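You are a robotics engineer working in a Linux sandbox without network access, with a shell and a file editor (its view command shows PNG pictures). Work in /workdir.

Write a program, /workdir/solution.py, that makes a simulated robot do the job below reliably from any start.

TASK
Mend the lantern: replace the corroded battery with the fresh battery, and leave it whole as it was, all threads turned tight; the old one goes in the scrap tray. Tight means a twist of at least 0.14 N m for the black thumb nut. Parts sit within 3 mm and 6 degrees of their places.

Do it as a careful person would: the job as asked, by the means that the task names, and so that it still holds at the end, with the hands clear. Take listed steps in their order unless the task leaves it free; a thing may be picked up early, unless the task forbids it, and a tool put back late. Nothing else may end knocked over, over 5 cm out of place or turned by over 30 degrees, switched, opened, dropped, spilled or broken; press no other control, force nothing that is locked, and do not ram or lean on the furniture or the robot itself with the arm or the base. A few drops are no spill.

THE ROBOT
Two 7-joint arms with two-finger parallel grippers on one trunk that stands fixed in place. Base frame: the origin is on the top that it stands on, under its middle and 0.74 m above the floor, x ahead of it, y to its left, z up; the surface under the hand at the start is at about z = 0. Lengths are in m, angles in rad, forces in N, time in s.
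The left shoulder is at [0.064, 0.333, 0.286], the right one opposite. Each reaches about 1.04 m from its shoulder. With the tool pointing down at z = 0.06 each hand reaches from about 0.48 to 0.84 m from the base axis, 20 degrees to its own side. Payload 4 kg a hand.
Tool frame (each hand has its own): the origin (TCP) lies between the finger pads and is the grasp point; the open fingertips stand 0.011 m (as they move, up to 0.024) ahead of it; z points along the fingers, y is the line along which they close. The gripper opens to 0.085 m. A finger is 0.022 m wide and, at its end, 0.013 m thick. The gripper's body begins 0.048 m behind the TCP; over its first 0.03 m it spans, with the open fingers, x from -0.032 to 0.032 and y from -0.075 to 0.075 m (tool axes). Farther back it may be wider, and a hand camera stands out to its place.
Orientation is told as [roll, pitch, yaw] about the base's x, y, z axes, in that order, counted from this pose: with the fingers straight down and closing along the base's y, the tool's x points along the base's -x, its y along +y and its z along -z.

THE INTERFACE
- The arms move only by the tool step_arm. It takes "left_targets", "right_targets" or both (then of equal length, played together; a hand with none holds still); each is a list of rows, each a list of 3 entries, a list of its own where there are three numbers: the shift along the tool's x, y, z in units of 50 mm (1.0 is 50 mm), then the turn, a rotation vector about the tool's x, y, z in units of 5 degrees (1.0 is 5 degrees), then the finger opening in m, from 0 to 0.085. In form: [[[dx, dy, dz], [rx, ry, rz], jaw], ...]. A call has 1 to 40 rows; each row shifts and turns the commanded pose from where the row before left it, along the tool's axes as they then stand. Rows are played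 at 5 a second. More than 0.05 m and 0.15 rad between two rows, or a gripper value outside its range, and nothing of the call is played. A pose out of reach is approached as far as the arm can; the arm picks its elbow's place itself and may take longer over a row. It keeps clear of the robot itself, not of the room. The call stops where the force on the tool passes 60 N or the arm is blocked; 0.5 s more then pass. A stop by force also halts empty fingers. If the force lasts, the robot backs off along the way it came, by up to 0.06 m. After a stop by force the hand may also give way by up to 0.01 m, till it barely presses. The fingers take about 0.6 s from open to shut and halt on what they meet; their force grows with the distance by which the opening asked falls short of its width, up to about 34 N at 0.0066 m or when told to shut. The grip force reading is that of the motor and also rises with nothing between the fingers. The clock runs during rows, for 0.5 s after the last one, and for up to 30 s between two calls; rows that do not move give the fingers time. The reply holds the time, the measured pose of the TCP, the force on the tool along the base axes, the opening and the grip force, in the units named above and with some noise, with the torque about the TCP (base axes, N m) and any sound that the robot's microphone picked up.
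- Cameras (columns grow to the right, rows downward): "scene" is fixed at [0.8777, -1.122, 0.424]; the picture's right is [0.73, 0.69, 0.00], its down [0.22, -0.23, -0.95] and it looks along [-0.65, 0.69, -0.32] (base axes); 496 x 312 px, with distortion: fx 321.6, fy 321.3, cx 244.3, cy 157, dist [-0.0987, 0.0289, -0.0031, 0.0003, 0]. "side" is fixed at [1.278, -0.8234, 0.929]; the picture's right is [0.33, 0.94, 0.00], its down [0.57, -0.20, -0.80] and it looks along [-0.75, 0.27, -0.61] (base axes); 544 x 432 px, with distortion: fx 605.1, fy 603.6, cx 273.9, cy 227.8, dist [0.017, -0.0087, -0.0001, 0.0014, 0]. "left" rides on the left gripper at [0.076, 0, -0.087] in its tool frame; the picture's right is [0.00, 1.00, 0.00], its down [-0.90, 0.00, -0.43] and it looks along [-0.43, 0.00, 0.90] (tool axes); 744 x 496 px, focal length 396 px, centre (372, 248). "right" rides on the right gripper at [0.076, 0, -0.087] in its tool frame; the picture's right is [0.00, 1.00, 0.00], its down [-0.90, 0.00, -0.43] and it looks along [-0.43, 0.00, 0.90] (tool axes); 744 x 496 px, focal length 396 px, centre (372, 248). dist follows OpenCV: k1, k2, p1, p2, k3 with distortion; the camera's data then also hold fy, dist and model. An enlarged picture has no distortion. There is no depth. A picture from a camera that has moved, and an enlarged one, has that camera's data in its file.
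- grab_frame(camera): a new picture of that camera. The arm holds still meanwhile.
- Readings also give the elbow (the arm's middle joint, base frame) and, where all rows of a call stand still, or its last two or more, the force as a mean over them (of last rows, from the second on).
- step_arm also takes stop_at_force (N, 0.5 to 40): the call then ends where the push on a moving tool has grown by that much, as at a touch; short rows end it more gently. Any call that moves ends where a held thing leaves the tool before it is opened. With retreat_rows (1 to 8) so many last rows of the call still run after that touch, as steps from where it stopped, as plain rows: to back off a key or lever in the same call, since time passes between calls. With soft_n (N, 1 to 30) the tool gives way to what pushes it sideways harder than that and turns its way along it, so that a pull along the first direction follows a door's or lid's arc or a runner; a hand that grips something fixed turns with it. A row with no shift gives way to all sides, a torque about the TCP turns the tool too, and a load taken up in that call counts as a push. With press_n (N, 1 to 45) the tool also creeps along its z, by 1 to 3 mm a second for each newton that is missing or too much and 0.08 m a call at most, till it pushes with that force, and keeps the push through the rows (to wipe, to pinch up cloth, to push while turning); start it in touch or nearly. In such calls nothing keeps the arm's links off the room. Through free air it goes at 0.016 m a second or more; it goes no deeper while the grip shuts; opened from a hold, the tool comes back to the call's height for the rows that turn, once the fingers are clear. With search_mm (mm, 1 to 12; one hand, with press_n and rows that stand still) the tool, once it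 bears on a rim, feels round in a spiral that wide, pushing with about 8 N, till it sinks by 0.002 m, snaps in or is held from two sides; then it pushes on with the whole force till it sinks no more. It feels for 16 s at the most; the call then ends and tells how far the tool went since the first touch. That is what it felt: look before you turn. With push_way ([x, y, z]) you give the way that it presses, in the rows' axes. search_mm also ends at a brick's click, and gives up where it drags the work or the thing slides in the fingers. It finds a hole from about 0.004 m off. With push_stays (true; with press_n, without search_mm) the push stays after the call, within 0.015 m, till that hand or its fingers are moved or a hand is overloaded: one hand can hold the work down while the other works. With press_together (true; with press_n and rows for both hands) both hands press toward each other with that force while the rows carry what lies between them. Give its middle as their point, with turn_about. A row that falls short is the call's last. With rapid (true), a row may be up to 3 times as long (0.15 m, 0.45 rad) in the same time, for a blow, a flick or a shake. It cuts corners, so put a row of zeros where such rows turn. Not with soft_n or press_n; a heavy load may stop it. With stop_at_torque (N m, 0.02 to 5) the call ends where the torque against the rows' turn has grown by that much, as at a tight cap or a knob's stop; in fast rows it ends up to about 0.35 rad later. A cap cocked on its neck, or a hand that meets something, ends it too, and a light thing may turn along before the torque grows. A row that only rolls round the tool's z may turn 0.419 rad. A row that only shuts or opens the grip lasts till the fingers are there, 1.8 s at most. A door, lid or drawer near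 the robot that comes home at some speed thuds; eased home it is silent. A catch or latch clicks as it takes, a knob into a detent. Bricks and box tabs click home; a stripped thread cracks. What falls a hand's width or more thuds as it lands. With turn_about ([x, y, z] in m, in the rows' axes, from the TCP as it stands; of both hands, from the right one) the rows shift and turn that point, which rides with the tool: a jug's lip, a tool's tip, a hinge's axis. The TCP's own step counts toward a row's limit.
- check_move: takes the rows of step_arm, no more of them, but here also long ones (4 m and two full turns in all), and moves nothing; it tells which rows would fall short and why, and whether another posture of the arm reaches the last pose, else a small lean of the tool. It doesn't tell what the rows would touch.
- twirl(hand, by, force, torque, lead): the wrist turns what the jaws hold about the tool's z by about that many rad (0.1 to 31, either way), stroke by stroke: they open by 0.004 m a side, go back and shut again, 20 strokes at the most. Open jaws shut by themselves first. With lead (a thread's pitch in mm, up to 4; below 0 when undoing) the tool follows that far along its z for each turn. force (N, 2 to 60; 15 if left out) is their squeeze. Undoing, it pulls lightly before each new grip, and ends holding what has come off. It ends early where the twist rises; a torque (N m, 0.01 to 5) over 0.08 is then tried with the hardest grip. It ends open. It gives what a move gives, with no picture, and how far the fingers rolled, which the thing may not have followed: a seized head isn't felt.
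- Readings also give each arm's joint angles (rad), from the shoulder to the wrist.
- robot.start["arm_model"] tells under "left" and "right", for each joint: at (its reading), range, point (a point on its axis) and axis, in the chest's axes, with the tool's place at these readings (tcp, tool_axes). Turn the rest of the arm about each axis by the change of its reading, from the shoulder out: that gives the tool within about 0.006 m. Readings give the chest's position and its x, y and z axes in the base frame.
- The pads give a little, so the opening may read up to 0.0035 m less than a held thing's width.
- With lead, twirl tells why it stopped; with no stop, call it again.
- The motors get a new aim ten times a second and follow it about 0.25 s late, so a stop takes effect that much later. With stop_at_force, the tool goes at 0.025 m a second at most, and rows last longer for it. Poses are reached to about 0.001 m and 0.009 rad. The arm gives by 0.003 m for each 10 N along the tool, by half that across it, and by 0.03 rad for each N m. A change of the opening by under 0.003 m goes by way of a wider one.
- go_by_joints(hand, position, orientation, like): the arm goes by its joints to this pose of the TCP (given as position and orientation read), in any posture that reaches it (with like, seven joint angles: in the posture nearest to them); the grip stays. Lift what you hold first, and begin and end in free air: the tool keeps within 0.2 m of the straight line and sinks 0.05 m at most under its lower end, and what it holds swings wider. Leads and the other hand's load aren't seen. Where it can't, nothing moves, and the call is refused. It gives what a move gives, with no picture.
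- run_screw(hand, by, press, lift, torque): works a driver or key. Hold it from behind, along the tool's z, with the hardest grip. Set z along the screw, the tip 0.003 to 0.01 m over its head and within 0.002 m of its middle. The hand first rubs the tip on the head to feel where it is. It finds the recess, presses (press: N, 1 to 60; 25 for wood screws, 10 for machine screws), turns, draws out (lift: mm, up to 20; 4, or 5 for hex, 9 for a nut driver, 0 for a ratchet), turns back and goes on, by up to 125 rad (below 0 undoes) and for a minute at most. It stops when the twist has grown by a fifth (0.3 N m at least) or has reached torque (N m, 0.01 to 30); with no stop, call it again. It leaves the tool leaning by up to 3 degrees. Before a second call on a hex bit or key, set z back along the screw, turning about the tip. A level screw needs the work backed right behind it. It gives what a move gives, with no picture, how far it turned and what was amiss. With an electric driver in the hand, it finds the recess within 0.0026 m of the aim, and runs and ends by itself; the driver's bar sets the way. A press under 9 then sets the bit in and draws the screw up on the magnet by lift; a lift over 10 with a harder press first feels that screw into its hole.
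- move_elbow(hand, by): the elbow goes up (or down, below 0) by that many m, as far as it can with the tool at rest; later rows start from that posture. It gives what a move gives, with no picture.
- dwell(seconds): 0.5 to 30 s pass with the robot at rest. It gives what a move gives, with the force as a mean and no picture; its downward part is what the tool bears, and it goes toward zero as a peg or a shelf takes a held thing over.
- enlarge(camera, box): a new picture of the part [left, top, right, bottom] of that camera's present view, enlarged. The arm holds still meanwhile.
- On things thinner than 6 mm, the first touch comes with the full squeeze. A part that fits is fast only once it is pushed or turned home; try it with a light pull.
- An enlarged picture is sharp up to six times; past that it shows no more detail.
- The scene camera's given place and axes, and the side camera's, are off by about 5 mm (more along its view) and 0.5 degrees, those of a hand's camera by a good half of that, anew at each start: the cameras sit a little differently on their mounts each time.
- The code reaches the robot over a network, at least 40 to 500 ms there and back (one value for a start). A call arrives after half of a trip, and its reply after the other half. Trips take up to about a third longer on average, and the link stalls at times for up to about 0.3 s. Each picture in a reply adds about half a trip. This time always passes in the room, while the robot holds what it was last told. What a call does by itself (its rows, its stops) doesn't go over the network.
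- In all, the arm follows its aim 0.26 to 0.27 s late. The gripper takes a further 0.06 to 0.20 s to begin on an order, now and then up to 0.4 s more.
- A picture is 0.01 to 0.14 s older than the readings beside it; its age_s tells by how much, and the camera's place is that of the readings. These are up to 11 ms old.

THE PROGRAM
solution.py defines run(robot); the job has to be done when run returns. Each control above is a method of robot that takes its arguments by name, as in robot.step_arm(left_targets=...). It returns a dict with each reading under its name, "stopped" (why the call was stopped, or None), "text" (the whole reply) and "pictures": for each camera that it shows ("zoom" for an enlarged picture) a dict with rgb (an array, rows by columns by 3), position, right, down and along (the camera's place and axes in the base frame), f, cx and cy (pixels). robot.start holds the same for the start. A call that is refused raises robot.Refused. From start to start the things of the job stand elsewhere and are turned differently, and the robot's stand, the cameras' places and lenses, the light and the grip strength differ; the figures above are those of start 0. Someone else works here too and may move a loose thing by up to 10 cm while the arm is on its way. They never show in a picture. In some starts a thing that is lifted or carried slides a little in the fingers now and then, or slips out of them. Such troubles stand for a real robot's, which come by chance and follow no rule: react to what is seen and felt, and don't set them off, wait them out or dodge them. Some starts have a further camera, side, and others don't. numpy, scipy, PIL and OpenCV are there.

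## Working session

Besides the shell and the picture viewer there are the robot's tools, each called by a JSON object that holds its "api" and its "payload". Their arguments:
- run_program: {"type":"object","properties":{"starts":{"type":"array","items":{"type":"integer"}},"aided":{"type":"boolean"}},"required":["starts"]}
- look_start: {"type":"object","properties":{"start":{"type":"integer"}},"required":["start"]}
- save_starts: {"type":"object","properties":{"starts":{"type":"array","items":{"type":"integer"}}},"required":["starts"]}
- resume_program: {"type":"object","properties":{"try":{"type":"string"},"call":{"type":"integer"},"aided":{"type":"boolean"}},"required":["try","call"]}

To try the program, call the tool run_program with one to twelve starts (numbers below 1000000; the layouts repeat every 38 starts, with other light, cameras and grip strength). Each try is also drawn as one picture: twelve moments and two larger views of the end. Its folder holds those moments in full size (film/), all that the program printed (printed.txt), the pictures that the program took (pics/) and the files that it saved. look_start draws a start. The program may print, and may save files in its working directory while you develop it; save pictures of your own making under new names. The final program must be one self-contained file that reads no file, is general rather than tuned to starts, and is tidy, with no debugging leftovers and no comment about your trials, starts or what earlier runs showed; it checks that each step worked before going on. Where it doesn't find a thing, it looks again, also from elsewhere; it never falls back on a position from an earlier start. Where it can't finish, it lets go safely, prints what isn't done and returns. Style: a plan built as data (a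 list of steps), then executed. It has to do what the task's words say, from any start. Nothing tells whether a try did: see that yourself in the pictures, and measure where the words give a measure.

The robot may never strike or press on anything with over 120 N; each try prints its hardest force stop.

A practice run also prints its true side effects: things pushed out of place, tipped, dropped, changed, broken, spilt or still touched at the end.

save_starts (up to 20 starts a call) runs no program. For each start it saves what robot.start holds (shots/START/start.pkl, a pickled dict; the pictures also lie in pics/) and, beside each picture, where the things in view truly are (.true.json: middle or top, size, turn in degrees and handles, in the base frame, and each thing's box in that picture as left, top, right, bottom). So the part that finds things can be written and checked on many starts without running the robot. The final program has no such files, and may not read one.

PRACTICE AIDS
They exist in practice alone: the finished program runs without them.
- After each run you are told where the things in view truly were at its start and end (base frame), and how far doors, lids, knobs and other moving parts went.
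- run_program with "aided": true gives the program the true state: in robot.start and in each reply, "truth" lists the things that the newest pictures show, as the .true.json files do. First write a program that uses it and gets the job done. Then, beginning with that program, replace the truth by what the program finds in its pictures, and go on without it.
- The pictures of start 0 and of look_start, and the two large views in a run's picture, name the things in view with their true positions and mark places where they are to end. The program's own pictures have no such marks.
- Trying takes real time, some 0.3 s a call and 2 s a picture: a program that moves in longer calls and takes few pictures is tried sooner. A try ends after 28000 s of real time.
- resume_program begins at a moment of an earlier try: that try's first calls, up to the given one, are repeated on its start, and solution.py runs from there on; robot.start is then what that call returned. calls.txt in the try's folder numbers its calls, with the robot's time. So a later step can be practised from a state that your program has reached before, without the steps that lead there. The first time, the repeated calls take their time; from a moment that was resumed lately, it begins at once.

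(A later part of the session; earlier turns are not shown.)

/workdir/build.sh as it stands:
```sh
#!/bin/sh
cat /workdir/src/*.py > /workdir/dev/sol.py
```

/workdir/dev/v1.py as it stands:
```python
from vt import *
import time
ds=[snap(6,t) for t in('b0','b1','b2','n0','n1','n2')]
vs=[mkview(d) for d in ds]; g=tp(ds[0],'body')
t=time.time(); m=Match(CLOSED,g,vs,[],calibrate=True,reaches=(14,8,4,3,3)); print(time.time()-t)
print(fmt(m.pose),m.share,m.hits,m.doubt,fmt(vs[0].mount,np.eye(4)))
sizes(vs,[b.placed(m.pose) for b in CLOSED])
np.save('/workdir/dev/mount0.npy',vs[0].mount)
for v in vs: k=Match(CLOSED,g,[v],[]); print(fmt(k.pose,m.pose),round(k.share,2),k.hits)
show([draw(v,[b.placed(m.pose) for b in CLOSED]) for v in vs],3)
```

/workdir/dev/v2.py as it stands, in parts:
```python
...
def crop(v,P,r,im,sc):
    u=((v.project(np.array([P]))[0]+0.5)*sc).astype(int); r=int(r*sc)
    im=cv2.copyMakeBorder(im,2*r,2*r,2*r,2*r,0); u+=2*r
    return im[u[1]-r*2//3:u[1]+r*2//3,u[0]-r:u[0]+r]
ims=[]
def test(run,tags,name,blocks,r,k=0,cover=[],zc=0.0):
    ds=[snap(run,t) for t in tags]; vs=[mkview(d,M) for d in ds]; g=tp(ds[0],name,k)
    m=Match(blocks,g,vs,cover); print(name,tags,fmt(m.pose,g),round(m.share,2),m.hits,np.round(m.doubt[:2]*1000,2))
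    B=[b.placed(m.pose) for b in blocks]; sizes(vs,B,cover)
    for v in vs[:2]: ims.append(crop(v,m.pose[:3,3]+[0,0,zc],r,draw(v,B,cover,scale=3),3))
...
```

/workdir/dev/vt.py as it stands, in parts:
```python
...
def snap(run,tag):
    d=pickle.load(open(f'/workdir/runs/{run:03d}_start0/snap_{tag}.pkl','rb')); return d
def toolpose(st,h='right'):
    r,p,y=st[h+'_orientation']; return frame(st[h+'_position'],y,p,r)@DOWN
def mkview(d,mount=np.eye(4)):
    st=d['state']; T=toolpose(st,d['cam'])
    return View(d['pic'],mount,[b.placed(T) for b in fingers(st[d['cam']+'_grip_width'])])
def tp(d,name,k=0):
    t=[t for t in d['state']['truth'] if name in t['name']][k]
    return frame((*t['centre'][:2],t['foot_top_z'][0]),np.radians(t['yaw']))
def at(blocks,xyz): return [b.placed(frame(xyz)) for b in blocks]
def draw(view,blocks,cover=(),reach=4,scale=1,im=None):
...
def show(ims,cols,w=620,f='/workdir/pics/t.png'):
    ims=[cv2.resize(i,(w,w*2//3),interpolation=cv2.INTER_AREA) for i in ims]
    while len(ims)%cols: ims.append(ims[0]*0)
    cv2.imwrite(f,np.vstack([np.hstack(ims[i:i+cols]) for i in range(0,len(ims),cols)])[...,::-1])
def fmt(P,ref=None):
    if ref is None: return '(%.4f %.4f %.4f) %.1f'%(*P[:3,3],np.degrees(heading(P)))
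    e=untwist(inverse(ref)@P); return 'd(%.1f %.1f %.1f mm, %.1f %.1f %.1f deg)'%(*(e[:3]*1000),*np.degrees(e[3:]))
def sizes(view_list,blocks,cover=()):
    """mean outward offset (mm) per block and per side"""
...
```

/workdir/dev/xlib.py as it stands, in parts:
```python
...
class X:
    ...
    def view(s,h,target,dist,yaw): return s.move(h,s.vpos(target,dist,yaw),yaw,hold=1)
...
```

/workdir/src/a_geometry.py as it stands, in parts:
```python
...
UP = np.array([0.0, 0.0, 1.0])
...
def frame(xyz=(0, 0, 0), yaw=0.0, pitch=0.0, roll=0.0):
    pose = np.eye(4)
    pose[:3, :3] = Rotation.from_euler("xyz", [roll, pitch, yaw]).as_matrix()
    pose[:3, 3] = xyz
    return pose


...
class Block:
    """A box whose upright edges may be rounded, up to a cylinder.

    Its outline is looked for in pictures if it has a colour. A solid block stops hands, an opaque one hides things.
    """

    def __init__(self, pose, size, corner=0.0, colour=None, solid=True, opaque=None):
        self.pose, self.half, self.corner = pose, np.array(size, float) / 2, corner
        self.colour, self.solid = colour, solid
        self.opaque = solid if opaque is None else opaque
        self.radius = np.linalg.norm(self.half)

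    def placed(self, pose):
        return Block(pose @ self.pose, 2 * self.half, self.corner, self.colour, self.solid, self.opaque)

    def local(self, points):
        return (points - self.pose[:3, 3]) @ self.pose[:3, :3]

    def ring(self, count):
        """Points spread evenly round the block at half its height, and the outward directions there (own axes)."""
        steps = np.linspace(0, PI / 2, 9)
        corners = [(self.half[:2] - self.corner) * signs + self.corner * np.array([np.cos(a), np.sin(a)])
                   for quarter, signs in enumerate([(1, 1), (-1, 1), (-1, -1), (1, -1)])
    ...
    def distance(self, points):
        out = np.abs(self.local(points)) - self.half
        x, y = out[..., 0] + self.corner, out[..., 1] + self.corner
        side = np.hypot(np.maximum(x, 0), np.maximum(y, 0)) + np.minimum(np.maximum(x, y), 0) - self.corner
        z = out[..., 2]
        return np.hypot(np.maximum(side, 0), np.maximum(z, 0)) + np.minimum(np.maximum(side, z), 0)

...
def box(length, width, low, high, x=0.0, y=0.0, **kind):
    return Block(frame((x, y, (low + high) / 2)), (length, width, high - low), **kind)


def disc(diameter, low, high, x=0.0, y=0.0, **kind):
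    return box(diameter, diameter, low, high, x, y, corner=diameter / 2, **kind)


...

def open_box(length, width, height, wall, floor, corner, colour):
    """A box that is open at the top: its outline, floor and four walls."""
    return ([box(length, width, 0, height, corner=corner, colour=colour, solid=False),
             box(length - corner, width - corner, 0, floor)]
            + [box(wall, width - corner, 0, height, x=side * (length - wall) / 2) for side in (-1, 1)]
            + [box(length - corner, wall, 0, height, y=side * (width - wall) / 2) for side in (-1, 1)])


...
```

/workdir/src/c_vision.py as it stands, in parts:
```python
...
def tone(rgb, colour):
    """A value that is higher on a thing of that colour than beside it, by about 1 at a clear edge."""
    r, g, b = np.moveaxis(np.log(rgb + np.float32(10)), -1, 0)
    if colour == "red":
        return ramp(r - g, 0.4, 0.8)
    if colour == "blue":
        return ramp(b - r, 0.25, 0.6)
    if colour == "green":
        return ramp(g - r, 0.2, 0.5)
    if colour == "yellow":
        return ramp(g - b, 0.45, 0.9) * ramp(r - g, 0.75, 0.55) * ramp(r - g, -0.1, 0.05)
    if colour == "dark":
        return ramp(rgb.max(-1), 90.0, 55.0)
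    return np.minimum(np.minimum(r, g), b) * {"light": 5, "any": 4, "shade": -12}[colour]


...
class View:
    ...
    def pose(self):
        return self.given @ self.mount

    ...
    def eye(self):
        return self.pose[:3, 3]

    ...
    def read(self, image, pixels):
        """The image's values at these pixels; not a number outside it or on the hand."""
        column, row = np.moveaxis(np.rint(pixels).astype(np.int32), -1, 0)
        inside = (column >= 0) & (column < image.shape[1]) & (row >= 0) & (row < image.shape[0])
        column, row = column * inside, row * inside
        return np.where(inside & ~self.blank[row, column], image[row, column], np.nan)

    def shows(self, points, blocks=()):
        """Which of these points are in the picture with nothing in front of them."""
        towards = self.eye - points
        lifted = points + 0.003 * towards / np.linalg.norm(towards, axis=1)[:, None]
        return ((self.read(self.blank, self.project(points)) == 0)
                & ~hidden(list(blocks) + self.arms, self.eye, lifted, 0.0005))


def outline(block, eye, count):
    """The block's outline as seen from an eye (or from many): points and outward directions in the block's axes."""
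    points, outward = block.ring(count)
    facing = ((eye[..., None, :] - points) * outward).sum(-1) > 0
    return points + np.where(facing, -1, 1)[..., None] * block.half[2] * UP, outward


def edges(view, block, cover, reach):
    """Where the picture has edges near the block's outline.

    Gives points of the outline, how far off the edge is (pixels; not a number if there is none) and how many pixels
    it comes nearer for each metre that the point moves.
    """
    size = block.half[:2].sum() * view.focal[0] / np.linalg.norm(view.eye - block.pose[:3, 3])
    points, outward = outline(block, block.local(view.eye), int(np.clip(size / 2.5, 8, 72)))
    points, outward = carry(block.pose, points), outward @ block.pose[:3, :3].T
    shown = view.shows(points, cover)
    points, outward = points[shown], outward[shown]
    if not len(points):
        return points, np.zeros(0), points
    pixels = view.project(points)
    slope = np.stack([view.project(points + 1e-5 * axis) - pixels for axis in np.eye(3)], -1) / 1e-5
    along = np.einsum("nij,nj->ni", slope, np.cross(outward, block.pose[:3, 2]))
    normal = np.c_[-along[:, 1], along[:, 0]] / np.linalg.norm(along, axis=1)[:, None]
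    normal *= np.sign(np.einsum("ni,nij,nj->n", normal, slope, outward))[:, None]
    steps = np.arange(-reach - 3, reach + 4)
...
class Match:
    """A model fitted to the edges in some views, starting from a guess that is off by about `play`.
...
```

View /workdir/pics/t.png

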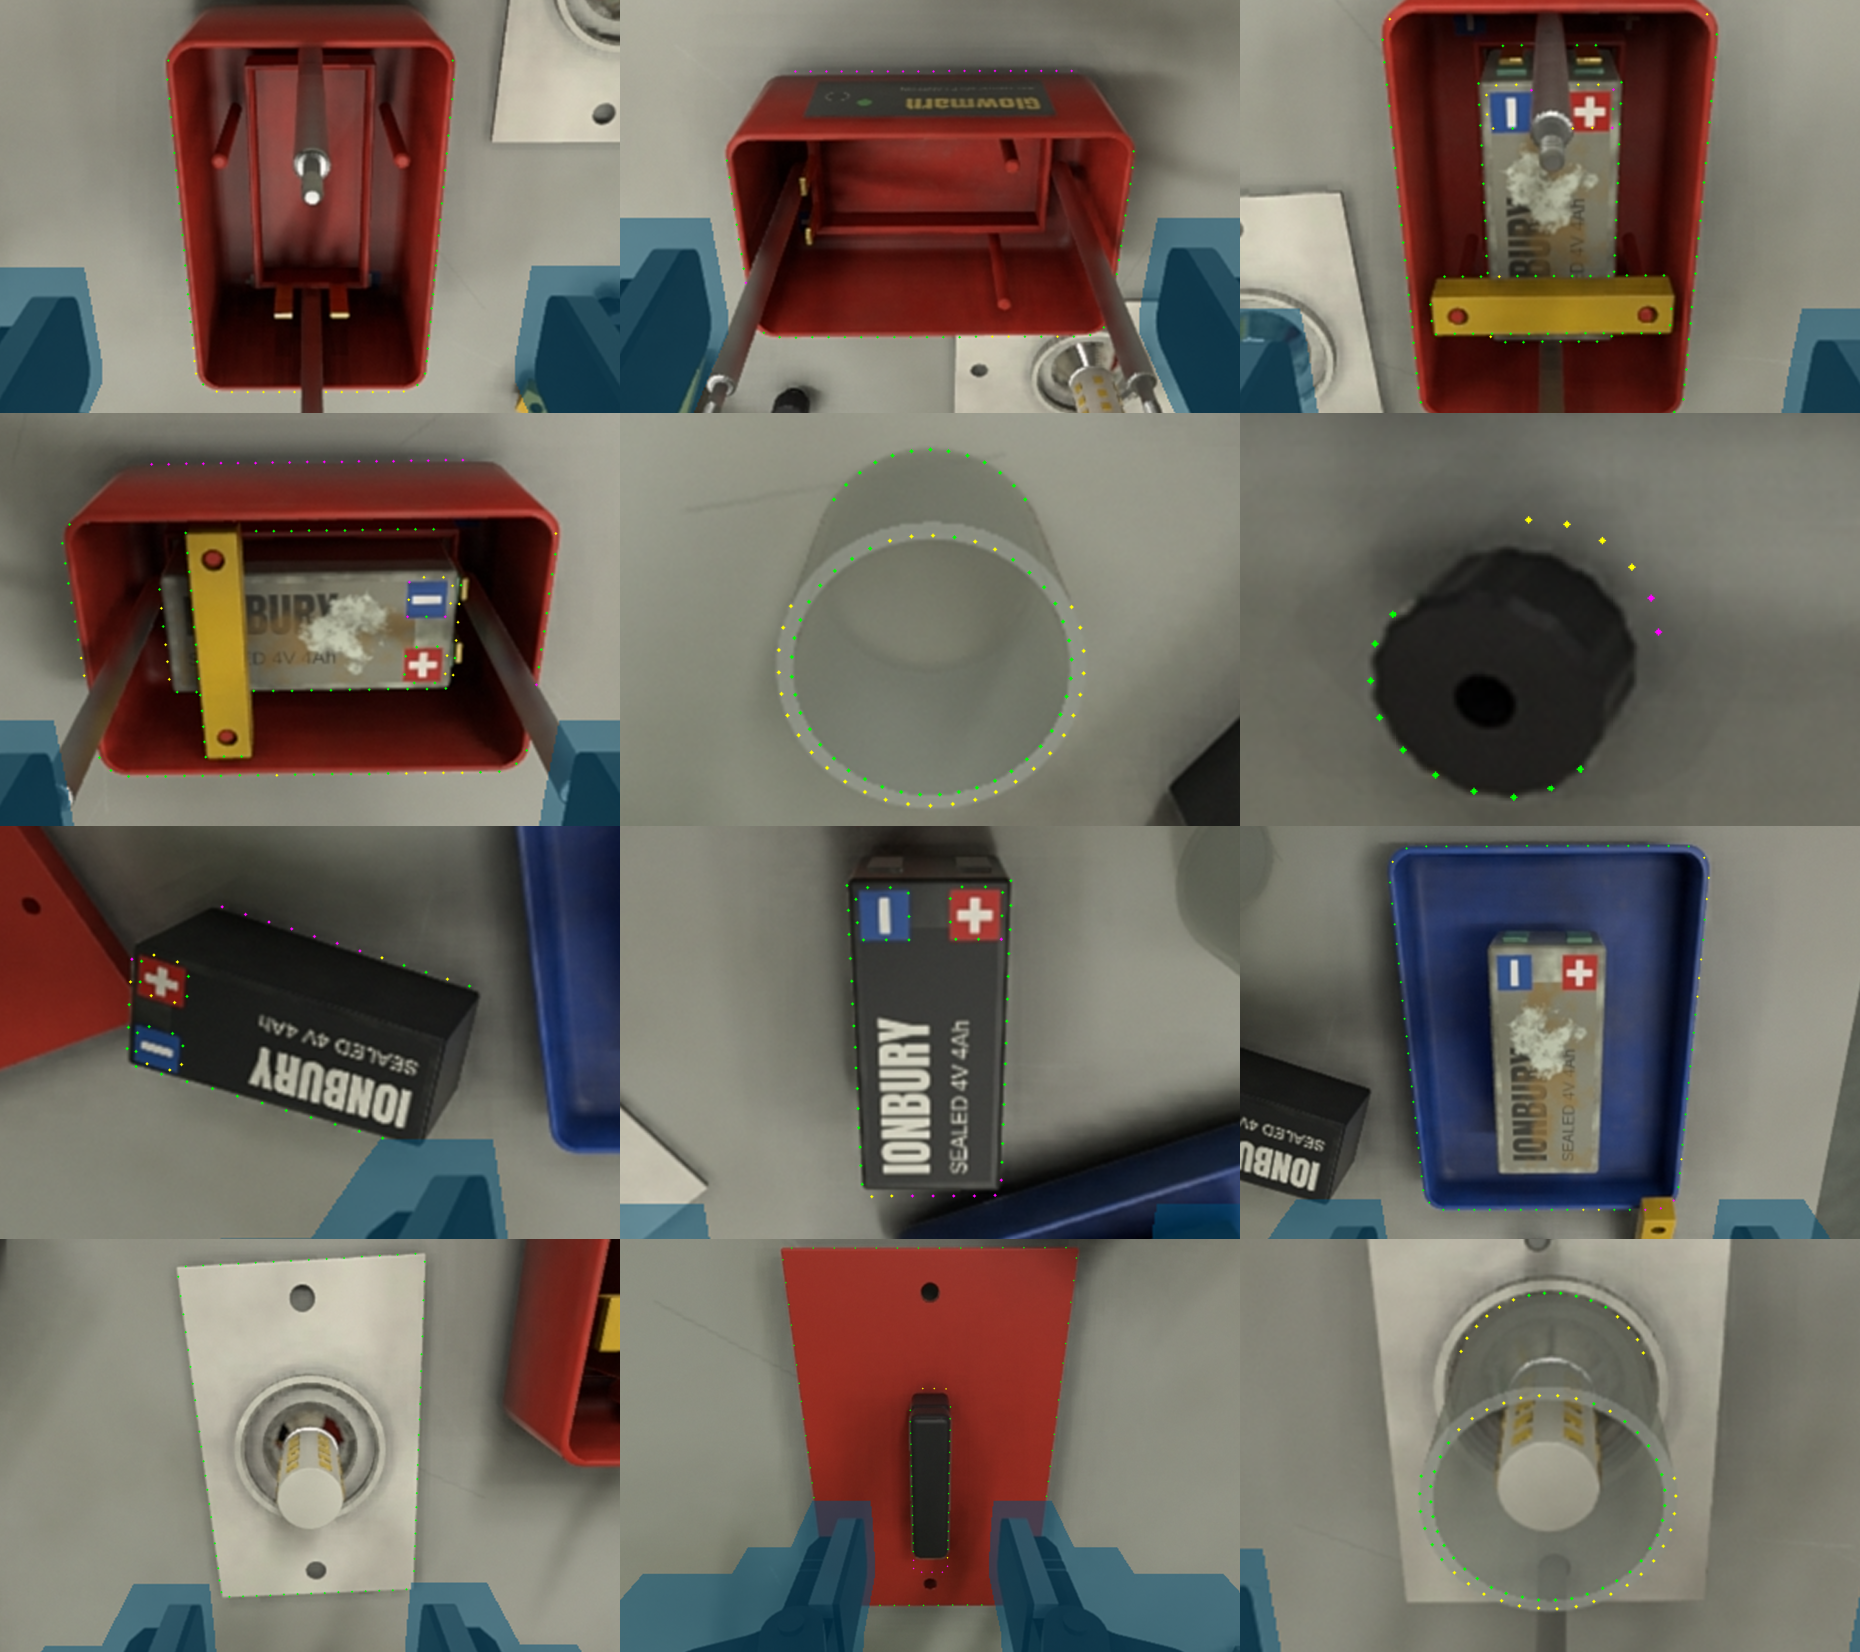

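```bash
cd /workdir; python3 - <<'E'
s=open('src/a_geometry.py').read()
s=s.replace('''    Its outline is looked for in pictures if it has a colour. A solid block stops hands, an opaque one hides things.
    """

    def __init__(self, pose, size, corner=0.0, colour=None, solid=True, opaque=None):
        self.pose, self.half, self.corner = pose, np.array(size, float) / 2, corner
        self.colour, self.solid = colour, solid
        self.opaque = solid if opaque is None else opaque
        self.radius = np.linalg.norm(self.half)

    def placed(self, pose):
        return Block(pose @ self.pose, 2 * self.half, self.corner, self.colour, self.solid, self.opaque)
''','''    Its outline is looked for in pictures if it has a colour, drawn in by `taper` at the foot.
    A solid block stops hands, an opaque one hides things.
    """

    def __init__(self, pose, size, corner=0.0, colour=None, taper=0.0, solid=True, opaque=None):
        self.pose, self.half, self.corner = pose, np.array(size, float) / 2, corner
        self.colour, self.taper, self.solid = colour, taper, solid
        self.opaque = solid if opaque is None else opaque

    def placed(self, pose):
        return Block(pose @ self.pose, 2 * self.half, self.corner, self.colour, self.taper, self.solid, self.opaque)
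''')
s=s.replace('''def open_box(length, width, height, wall, floor, corner, colour):
    """A box that is open at the top: its outline, floor and four walls."""
    return ([box(length, width, 0, height, corner=corner, colour=colour, solid=False),
''','''def open_box(length, width, height, wall, floor, corner, **look):
    """A box that is open at the top: its outline, floor and four walls."""
    return ([box(length, width, 0, height, corner=corner, solid=False, **look),
''')
open('src/a_geometry.py','w').write(s)
s=open('src/c_vision.py').read()
s=s.replace('''    facing = ((eye[..., None, :] - points) * outward).sum(-1) > 0
    return points + np.where(facing, -1, 1)[..., None] * block.half[2] * UP, outward
''','''    top, foot = points + block.half[2] * UP, points - block.half[2] * UP - block.taper * outward
    facing = ((eye[..., None, :] - top) * (2 * block.half[2] * outward - block.taper * UP)).sum(-1) > 0
    return np.where(facing[..., None], foot, top), outward
''')
s=s.replace('''    shown = view.shows(points, cover)
''','''    shown = view.shows(points, [other for other in cover if block.distance(other.pose[:3, 3]) > 0])
''')
s=s.replace('{"light": 5, "any": 4, "shade": -12}','{"light": 5, "any": 4, "glint": 12, "shade": -12}')
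s=s.replace("np.clip(size / 2.5, 8, 72)","np.clip(size / 2, 12, 72)")
open('src/c_vision.py','w').write(s)
E
cat > src/b_things.py <<'E'


# ---------------------------------------------------------------- the things of the job

STUD = 0.064
LANTERN = (open_box(0.154, 0.0992, 0.068, 0.0035, 0.005, 0.01, colour="red", taper=0.003)
           + [disc(0.008, 0, 0.159, x=side * STUD) for side in (-1, 1)])
HOOD = ([box(0.156, 0.1, 0.009, 0.015, colour="red"), disc(0.066, 0, 0.009),
         box(0.06, 0.013, 0.035, 0.044, corner=0.002, colour="dark")]
        + [box(0.008, 0.013, 0.015, 0.035, x=side * 0.026) for side in (-1, 1)])
DECK = [box(0.156, 0.1, 0.0005, 0.004, colour="light"), disc(0.068, 0.004, 0.01), disc(0.024, 0.004, 0.066)]
GLOBE = [disc(0.053, 0, 0.07, colour="shade", taper=-0.0025, solid=False), disc(0.058, 0, 0.07, opaque=False),
         disc(0.0525, 0.07, 0.07, colour="shade", solid=False), disc(0.058, 0.07, 0.07, colour="glint", solid=False)]
NUT = [disc(0.0215, 0.006, 0.018, colour="dark"), disc(0.014, 0, 0.006)]
BAR = [box(0.016, 0.086, 0, 0.014, colour="yellow", taper=0.0005)]
POLES = [box(0.014, 0.015, 0.047, 0.047, x=0.041, y=y, colour=colour, solid=False)
         for y, colour in ((-0.0133, "red"), (0.0133, "blue"))]
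FRESH = [box(0.102, 0.0465, 0, 0.047, corner=0.002, colour="dark")] + POLES
CORRODED = [box(0.102, 0.0465, 0, 0.047, corner=0.002, colour="any")] + POLES
TRAY = open_box(0.169, 0.129, 0.032, 0.003, 0.004, 0.01, colour="blue", taper=0.002)
LEAFLET = [Block(frame((0, -0.029, 0.1325), roll=1.1), (0.42, 0.297, 0.002), colour="any"),
           box(0.42, 0.12, 0, 0.15, y=0.037, opaque=False)]
TABLE = [box(1.4, 0.74, -0.001, 0, colour="light", solid=False)]
WALL = box(4, 0.2, -0.74, 1.5, y=0.47, opaque=False)
E
./build.sh; python3 dev/v1.py; cat > dev/v3.py <<'E'
from v2 import *
HELD=np.array([0.005,0.005,0.004,0.03,0.08,0.08])
def held(run,tag,name,blocks,r,k=0,zc=0.01):
    d=snap(run,tag); v=mkview(d,M); g=tp(d,name,k); T=toolpose(d['state'])
    t=[t for t in d['state']['truth'] if name in t['name']][k]
    m=Match(blocks,g,[v],[],play=HELD,reaches=(20,10,5,3)); print(name,tag,fmt(m.pose,g),'tilt',t['tilt'],round(m.share,2),m.hits,np.round(m.doubt*1000,2))
    B=[b.placed(m.pose) for b in blocks]; sizes([v],B)
    ims.append(crop(v,m.pose[:3,3]+[0,0,zc],r,draw(v,B,scale=2),2))
test(16,['e0','e2','e1','e3','e4'],'body',LANTERN,190,zc=0.04); ims.pop()
test(9,['in0','in1','in2'],'body',LANTERN+at(BAR,(-0.031,0,0.052))+at(CORRODED,(0,0,0.005)),170,zc=0.04); ims.clear()
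test(9,['globepark'],'globe',GLOBE,120,zc=0.04)
test(13,['bar3'],'nut',NUT,70,0)
test(13,['bar3'],'nut',NUT,70,1)
test(13,['bat5','fr0'],'fresh',FRESH,150,zc=0.03); ims.pop()
test(13,['bat5'],'scrap tray',TRAY,200); ims.pop()
test(9,['hoodpark'],'hood',HOOD,280); ims.pop()
test(9,['globe0'],'globe',GLOBE,140,zc=0.04)
held(9,'hoodup','hood',HOOD,370)
held(9,'globeup','globe',GLOBE,300,zc=0.04)
held(9,'deckup','deck',DECK,370)
held(11,'bar2','bar',BAR,300)
held(15,'fh1','fresh',FRESH,370,zc=0.04)
held(15,'fr2','fresh',FRESH,370,zc=0.04)
d=snap(17,'aheld'); k=int(np.argmax([t['centre'][2] for t in d['state']['truth'] if 'nut' in t['name']]))
held(17,'aheld','nut',NUT,120,k)
show(ims,3)
E
python3 dev/v3.py
```

```text
1.271496057510376
(0.2774 -0.4126 -0.0000) -118.3 0.8106508875739645 685 [7.97865185e-05 8.38652135e-05 9.99996388e-06 9.99977940e-06
 9.99971213e-06 2.14134937e-03] d(-0.5 0.4 -0.4 mm, 0.0 0.0 0.1 deg)
   block 0 red +xB -0.76(37) +yB -0.78(34) diagB 0.05(3)
   block 8 light +xT 0.01(3) +xB -0.39(56) -xT 0.15(3) +yT 0.04(16) +yB 0.48(44) -yT 0.07(16)
   block 11 red +xT 0.06(25) +xB 0.22(56) -xT -0.05(31) +yT 0.01(33) +yB -0.23(44) -yT 0.03(77)
   block 13 dark +xT -1.50(2) +xB 1.65(2) -xT -1.98(6) +yT -0.10(32) +yB -0.19(14) -yT -0.16(61) -yB -0.10(2) diagT -2.19(7) diagB 0.71(4)
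   block 16 dark +xT -0.07(4) +xB -0.92(13) -xT 0.49(14) -xB 1.68(3) +yT 0.11(6) +yB 0.01(6) -yT 0.06(15) -yB -0.19(2) diagT 0.26(27) diagB -0.50(29)
   block 18 dark +xB -0.29(5) -xT -0.32(9) +yB -0.24(5) -yT -0.05(5) diagT -0.22(13) diagB -0.27(10)
d(-0.1 0.0 0.0 mm, -0.0 -0.0 0.0 deg) 0.88 165
d(0.1 -0.1 -0.0 mm, 0.0 -0.0 -0.0 deg) 0.8 149
d(0.1 0.0 -0.0 mm, 0.0 -0.0 0.0 deg) 0.91 144
d(-0.5 0.1 0.0 mm, 0.0 -0.0 -0.1 deg) 0.82 94
d(-0.8 -0.3 0.0 mm, 0.0 -0.0 0.1 deg) 0.63 66
d(-0.6 0.0 0.0 mm, 0.0 -0.0 0.5 deg) 0.6 55
body ['e0', 'e2', 'e1', 'e3', 'e4'] d(0.3 0.1 -0.0 mm, -0.0 -0.0 0.1 deg) 0.83 261 [0.12 0.07]
   block 0 red +xT 0.50(30) +xB 0.65(13) -xT 0.33(43) -xB -0.05(13) +yT 0.14(99) -yT 0.11(60) -yB -2.08(4) diagT 0.36(14)
body ['in0', 'in1', 'in2'] d(-0.3 -0.1 -0.0 mm, 0.0 0.0 0.6 deg) 0.9 456 [0.06 0.06]
   block 0 red +xT -0.17(20) +xB 0.05(13) -xT -0.26(21) -xB 0.02(13) +yT 0.27(42) +yB -1.86(18) -yT -0.02(63) diagT -0.17(9) diagB 0.17(3)
   block 8 yellow +xT 0.05(16) +xB -0.05(31) -xT -0.01(33) -xB -0.46(15) +yT -0.31(6) -yT 0.52(8)
   block 9 any +xT -0.13(16) +xB 0.37(6) -xT 0.11(16) -xB 0.30(6) +yT -0.35(27) +yB 0.39(14) -yT -0.05(42)
   block 10 red +xT -0.50(8) -xB -0.08(9) +yT -0.61(2) +yB -0.69(4) -yT -0.54(6) -yB -0.65(3)
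   block 11 blue +xT -0.44(8) -xB -0.13(8) +yT -1.15(3) +yB -1.09(6) -yT -0.02(4) -yB -0.05(2)
globe ['globepark'] d(-0.2 -0.1 0.0 mm, 0.0 -0.0 -0.5 deg) 1.0 158 [0.08 0.08]
   block 0 shade +xB 0.14(6) -xT -0.22(6) +yT -0.29(4) -yT -0.22(5) diagT -0.22(12) diagB 0.31(12)
   block 2 shade +xT -0.23(2) +xB -0.24(4) -xT -0.00(3) -xB 0.21(4) +yT 0.03(3) +yB -0.10(4) -yT -0.06(2) -yB 0.05(5) diagT -0.04(9) diagB -0.02(17)
   block 3 glint +xT 0.16(3) +xB 0.12(5) -xT 0.36(3) -xB 0.37(4) +yT 0.27(6) -yT 0.37(2) -yB 0.18(5) diagT 0.27(11) diagB 0.21(19)
nut ['bar3'] d(0.8 0.3 -0.0 mm, -0.0 -0.0 -3.2 deg) 0.96 22 [0.17 0.22]
   block 0 dark +xB -0.02(2) -xT -0.02(3) +yB -0.21(3) -yT -0.33(3) diagT -0.23(6) diagB -0.13(5)
nut ['bar3'] d(1.2 -0.3 -0.0 mm, -0.0 -0.0 4.8 deg) 0.83 19 [0.18 0.2 ]
   block 0 dark +xT -0.03(2) -xB -0.16(3) +yB -0.03(3) -yT -0.16(3) diagT -0.08(7) diagB 1.15(4)
fresh ['bat5', 'fr0'] d(-1.0 0.2 -0.0 mm, -0.0 -0.0 0.1 deg) 0.76 108 [0.15 0.12]
   block 0 dark +xT -0.16(5) -xT -2.92(8) -xB 0.11(7) +yT 0.03(32) -yT 0.13(17) -yB -1.18(6)
   block 1 red +xT 0.21(4) +xB 0.25(2) -xT 0.20(2) -xB 0.03(4) +yT 0.55(4) +yB 0.47(2) -yT -1.02(2) -yB -0.85(4)
   block 2 blue +xT 0.52(4) +xB 1.08(2) -xT 0.09(2) -xB -0.14(4) +yT 0.87(4) +yB 0.82(2) -yT -0.50(2) -yB -0.44(4)
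scrap tray ['bat5'] d(0.6 -0.0 -0.0 mm, -0.0 -0.0 0.1 deg) 0.96 69 [0.15 0.15]
   block 0 blue +xT -0.08(14) -xT -0.26(13) +yT -0.18(20) -yT -0.32(20) diagT 0.00(3)
hood ['hoodpark'] d(0.2 0.1 0.0 mm, 0.0 0.0 0.1 deg) 0.91 86 [0.09 0.06]
   block 0 red +xT 0.02(14) -xT 0.30(8) +yT 0.14(14) -yT 0.13(14)
   block 2 dark -xT -1.75(4) +yT 0.05(18) -yT 0.07(18) diagB 0.29(2)
globe ['globe0'] d(0.1 -0.6 -0.0 mm, -0.0 -0.0 4.4 deg) 0.78 120 [0.09 0.09]
   block 0 shade +xB 1.09(6) -xT -0.45(5) +yT -0.31(6) -yT -0.35(3) -yB 1.77(3) diagT -0.25(12) diagB 1.60(10)
   block 2 shade +xT -0.41(3) +xB -0.25(3) -xT 0.01(3) -xB -0.29(3) +yB -0.07(6) -yT -0.09(6) diagT -0.16(14) diagB -0.11(14)
   block 3 glint +xT 0.01(5) +xB 0.03(3) -xT 0.35(2) -xB 0.23(5) -yB 0.20(2) diagT 0.30(3) diagB 0.11(19)
hood hoodup d(0.2 -0.3 1.3 mm, 0.6 -0.2 0.1 deg) tilt 1 0.82 45 [0.09 0.09 0.21 4.63 4.42 1.67]
   block 0 red +xT 0.01(14) -xT 1.42(2) +yT -0.01(13) -yT -0.01(14)
   block 2 dark -xT -0.25(4) diagB 0.74(2)
globe globeup d(0.2 -0.1 0.8 mm, -0.1 -0.9 -0.0 deg) tilt 0 0.78 115 [ 0.35  0.24  0.19  4.19  3.33 32.22]
   block 0 shade +xB 1.43(9) -xT -0.48(9) diagT -0.16(18) diagB -0.24(16)
   block 2 shade +xT -0.07(5) +xB -0.11(4) -xT 0.09(4) -xB -0.41(5) diagT -0.10(13) diagB 0.00(16)
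   block 3 glint +xT 0.27(5) +xB 0.33(3) -xT 0.78(3) -xB 0.77(4) diagT 0.33(11) diagB 0.36(13)
deck deckup d(-0.0 -0.8 0.7 mm, 0.2 -0.1 0.3 deg) tilt 0 1.0 47 [ 0.08  0.3   0.19 21.28  3.74  1.82]
   block 0 light +xT 0.01(14) -xT 0.15(3) +yT -0.02(15) -yT 0.00(15)
bar bar2 d(1.1 0.7 0.0 mm, -0.3 -0.0 -0.2 deg) tilt 0 1.0 46 [ 0.71  0.11  0.36 11.12 52.69  3.35]
   block 0 yellow +xT -0.01(18) -xT -0.00(18) +yT -0.01(4) -yB 0.18(6)
fresh fh1 d(-2.3 -0.2 0.1 mm, 0.2 -0.2 0.2 deg) tilt 0 0.54 59 [ 0.28  0.56  0.21 11.62  3.74  3.72]
   block 0 dark +xB 0.51(3) -xT -0.02(2) +yT 0.02(6) -yT 0.03(7)
   block 1 red +xT 0.05(3) +xB 0.04(4) -xT 0.55(4) -xB 0.53(4) +yT -0.27(3) +yB -0.28(4) -yT -0.19(2) -yB -0.14(5)
   block 2 blue +xT -0.00(3) +xB -0.00(4) -xT 0.52(3) -xB 0.50(4) +yT -0.15(3) +yB -0.17(4) -yT -0.35(2) -yB -0.29(5)
fresh fr2 d(-1.6 -0.0 -0.2 mm, 0.0 -0.3 0.4 deg) tilt 0 0.86 93 [0.19 0.31 0.18 6.91 2.1  2.03]
   block 0 dark +xB 0.17(11) -xT 0.20(11) +yT -0.20(13) -yT -0.12(13) diagT 0.05(2)
   block 1 red +xT 0.01(4) +xB -0.01(3) -xT 0.55(5) -xB 0.53(3) +yT -0.27(3) +yB -0.27(4) -yT -0.16(3) -yB -0.15(4)
   block 2 blue +xT 0.01(4) +xB -0.02(3) -xT 0.50(5) -xB 0.51(3) +yT -0.26(3) +yB -0.25(4) -yT -0.20(3) -yB -0.20(4)
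nut aheld d(-2.3 8.0 10.7 mm, -0.5 -1.1 0.5 deg) tilt 1 0.76 13 [ 0.93  0.74  0.85 29.66 77.18 74.88]
   block 0 dark +yB 0.53(4) -yT -0.01(5) diagT 0.18(4) diagB 0.20(4)
```

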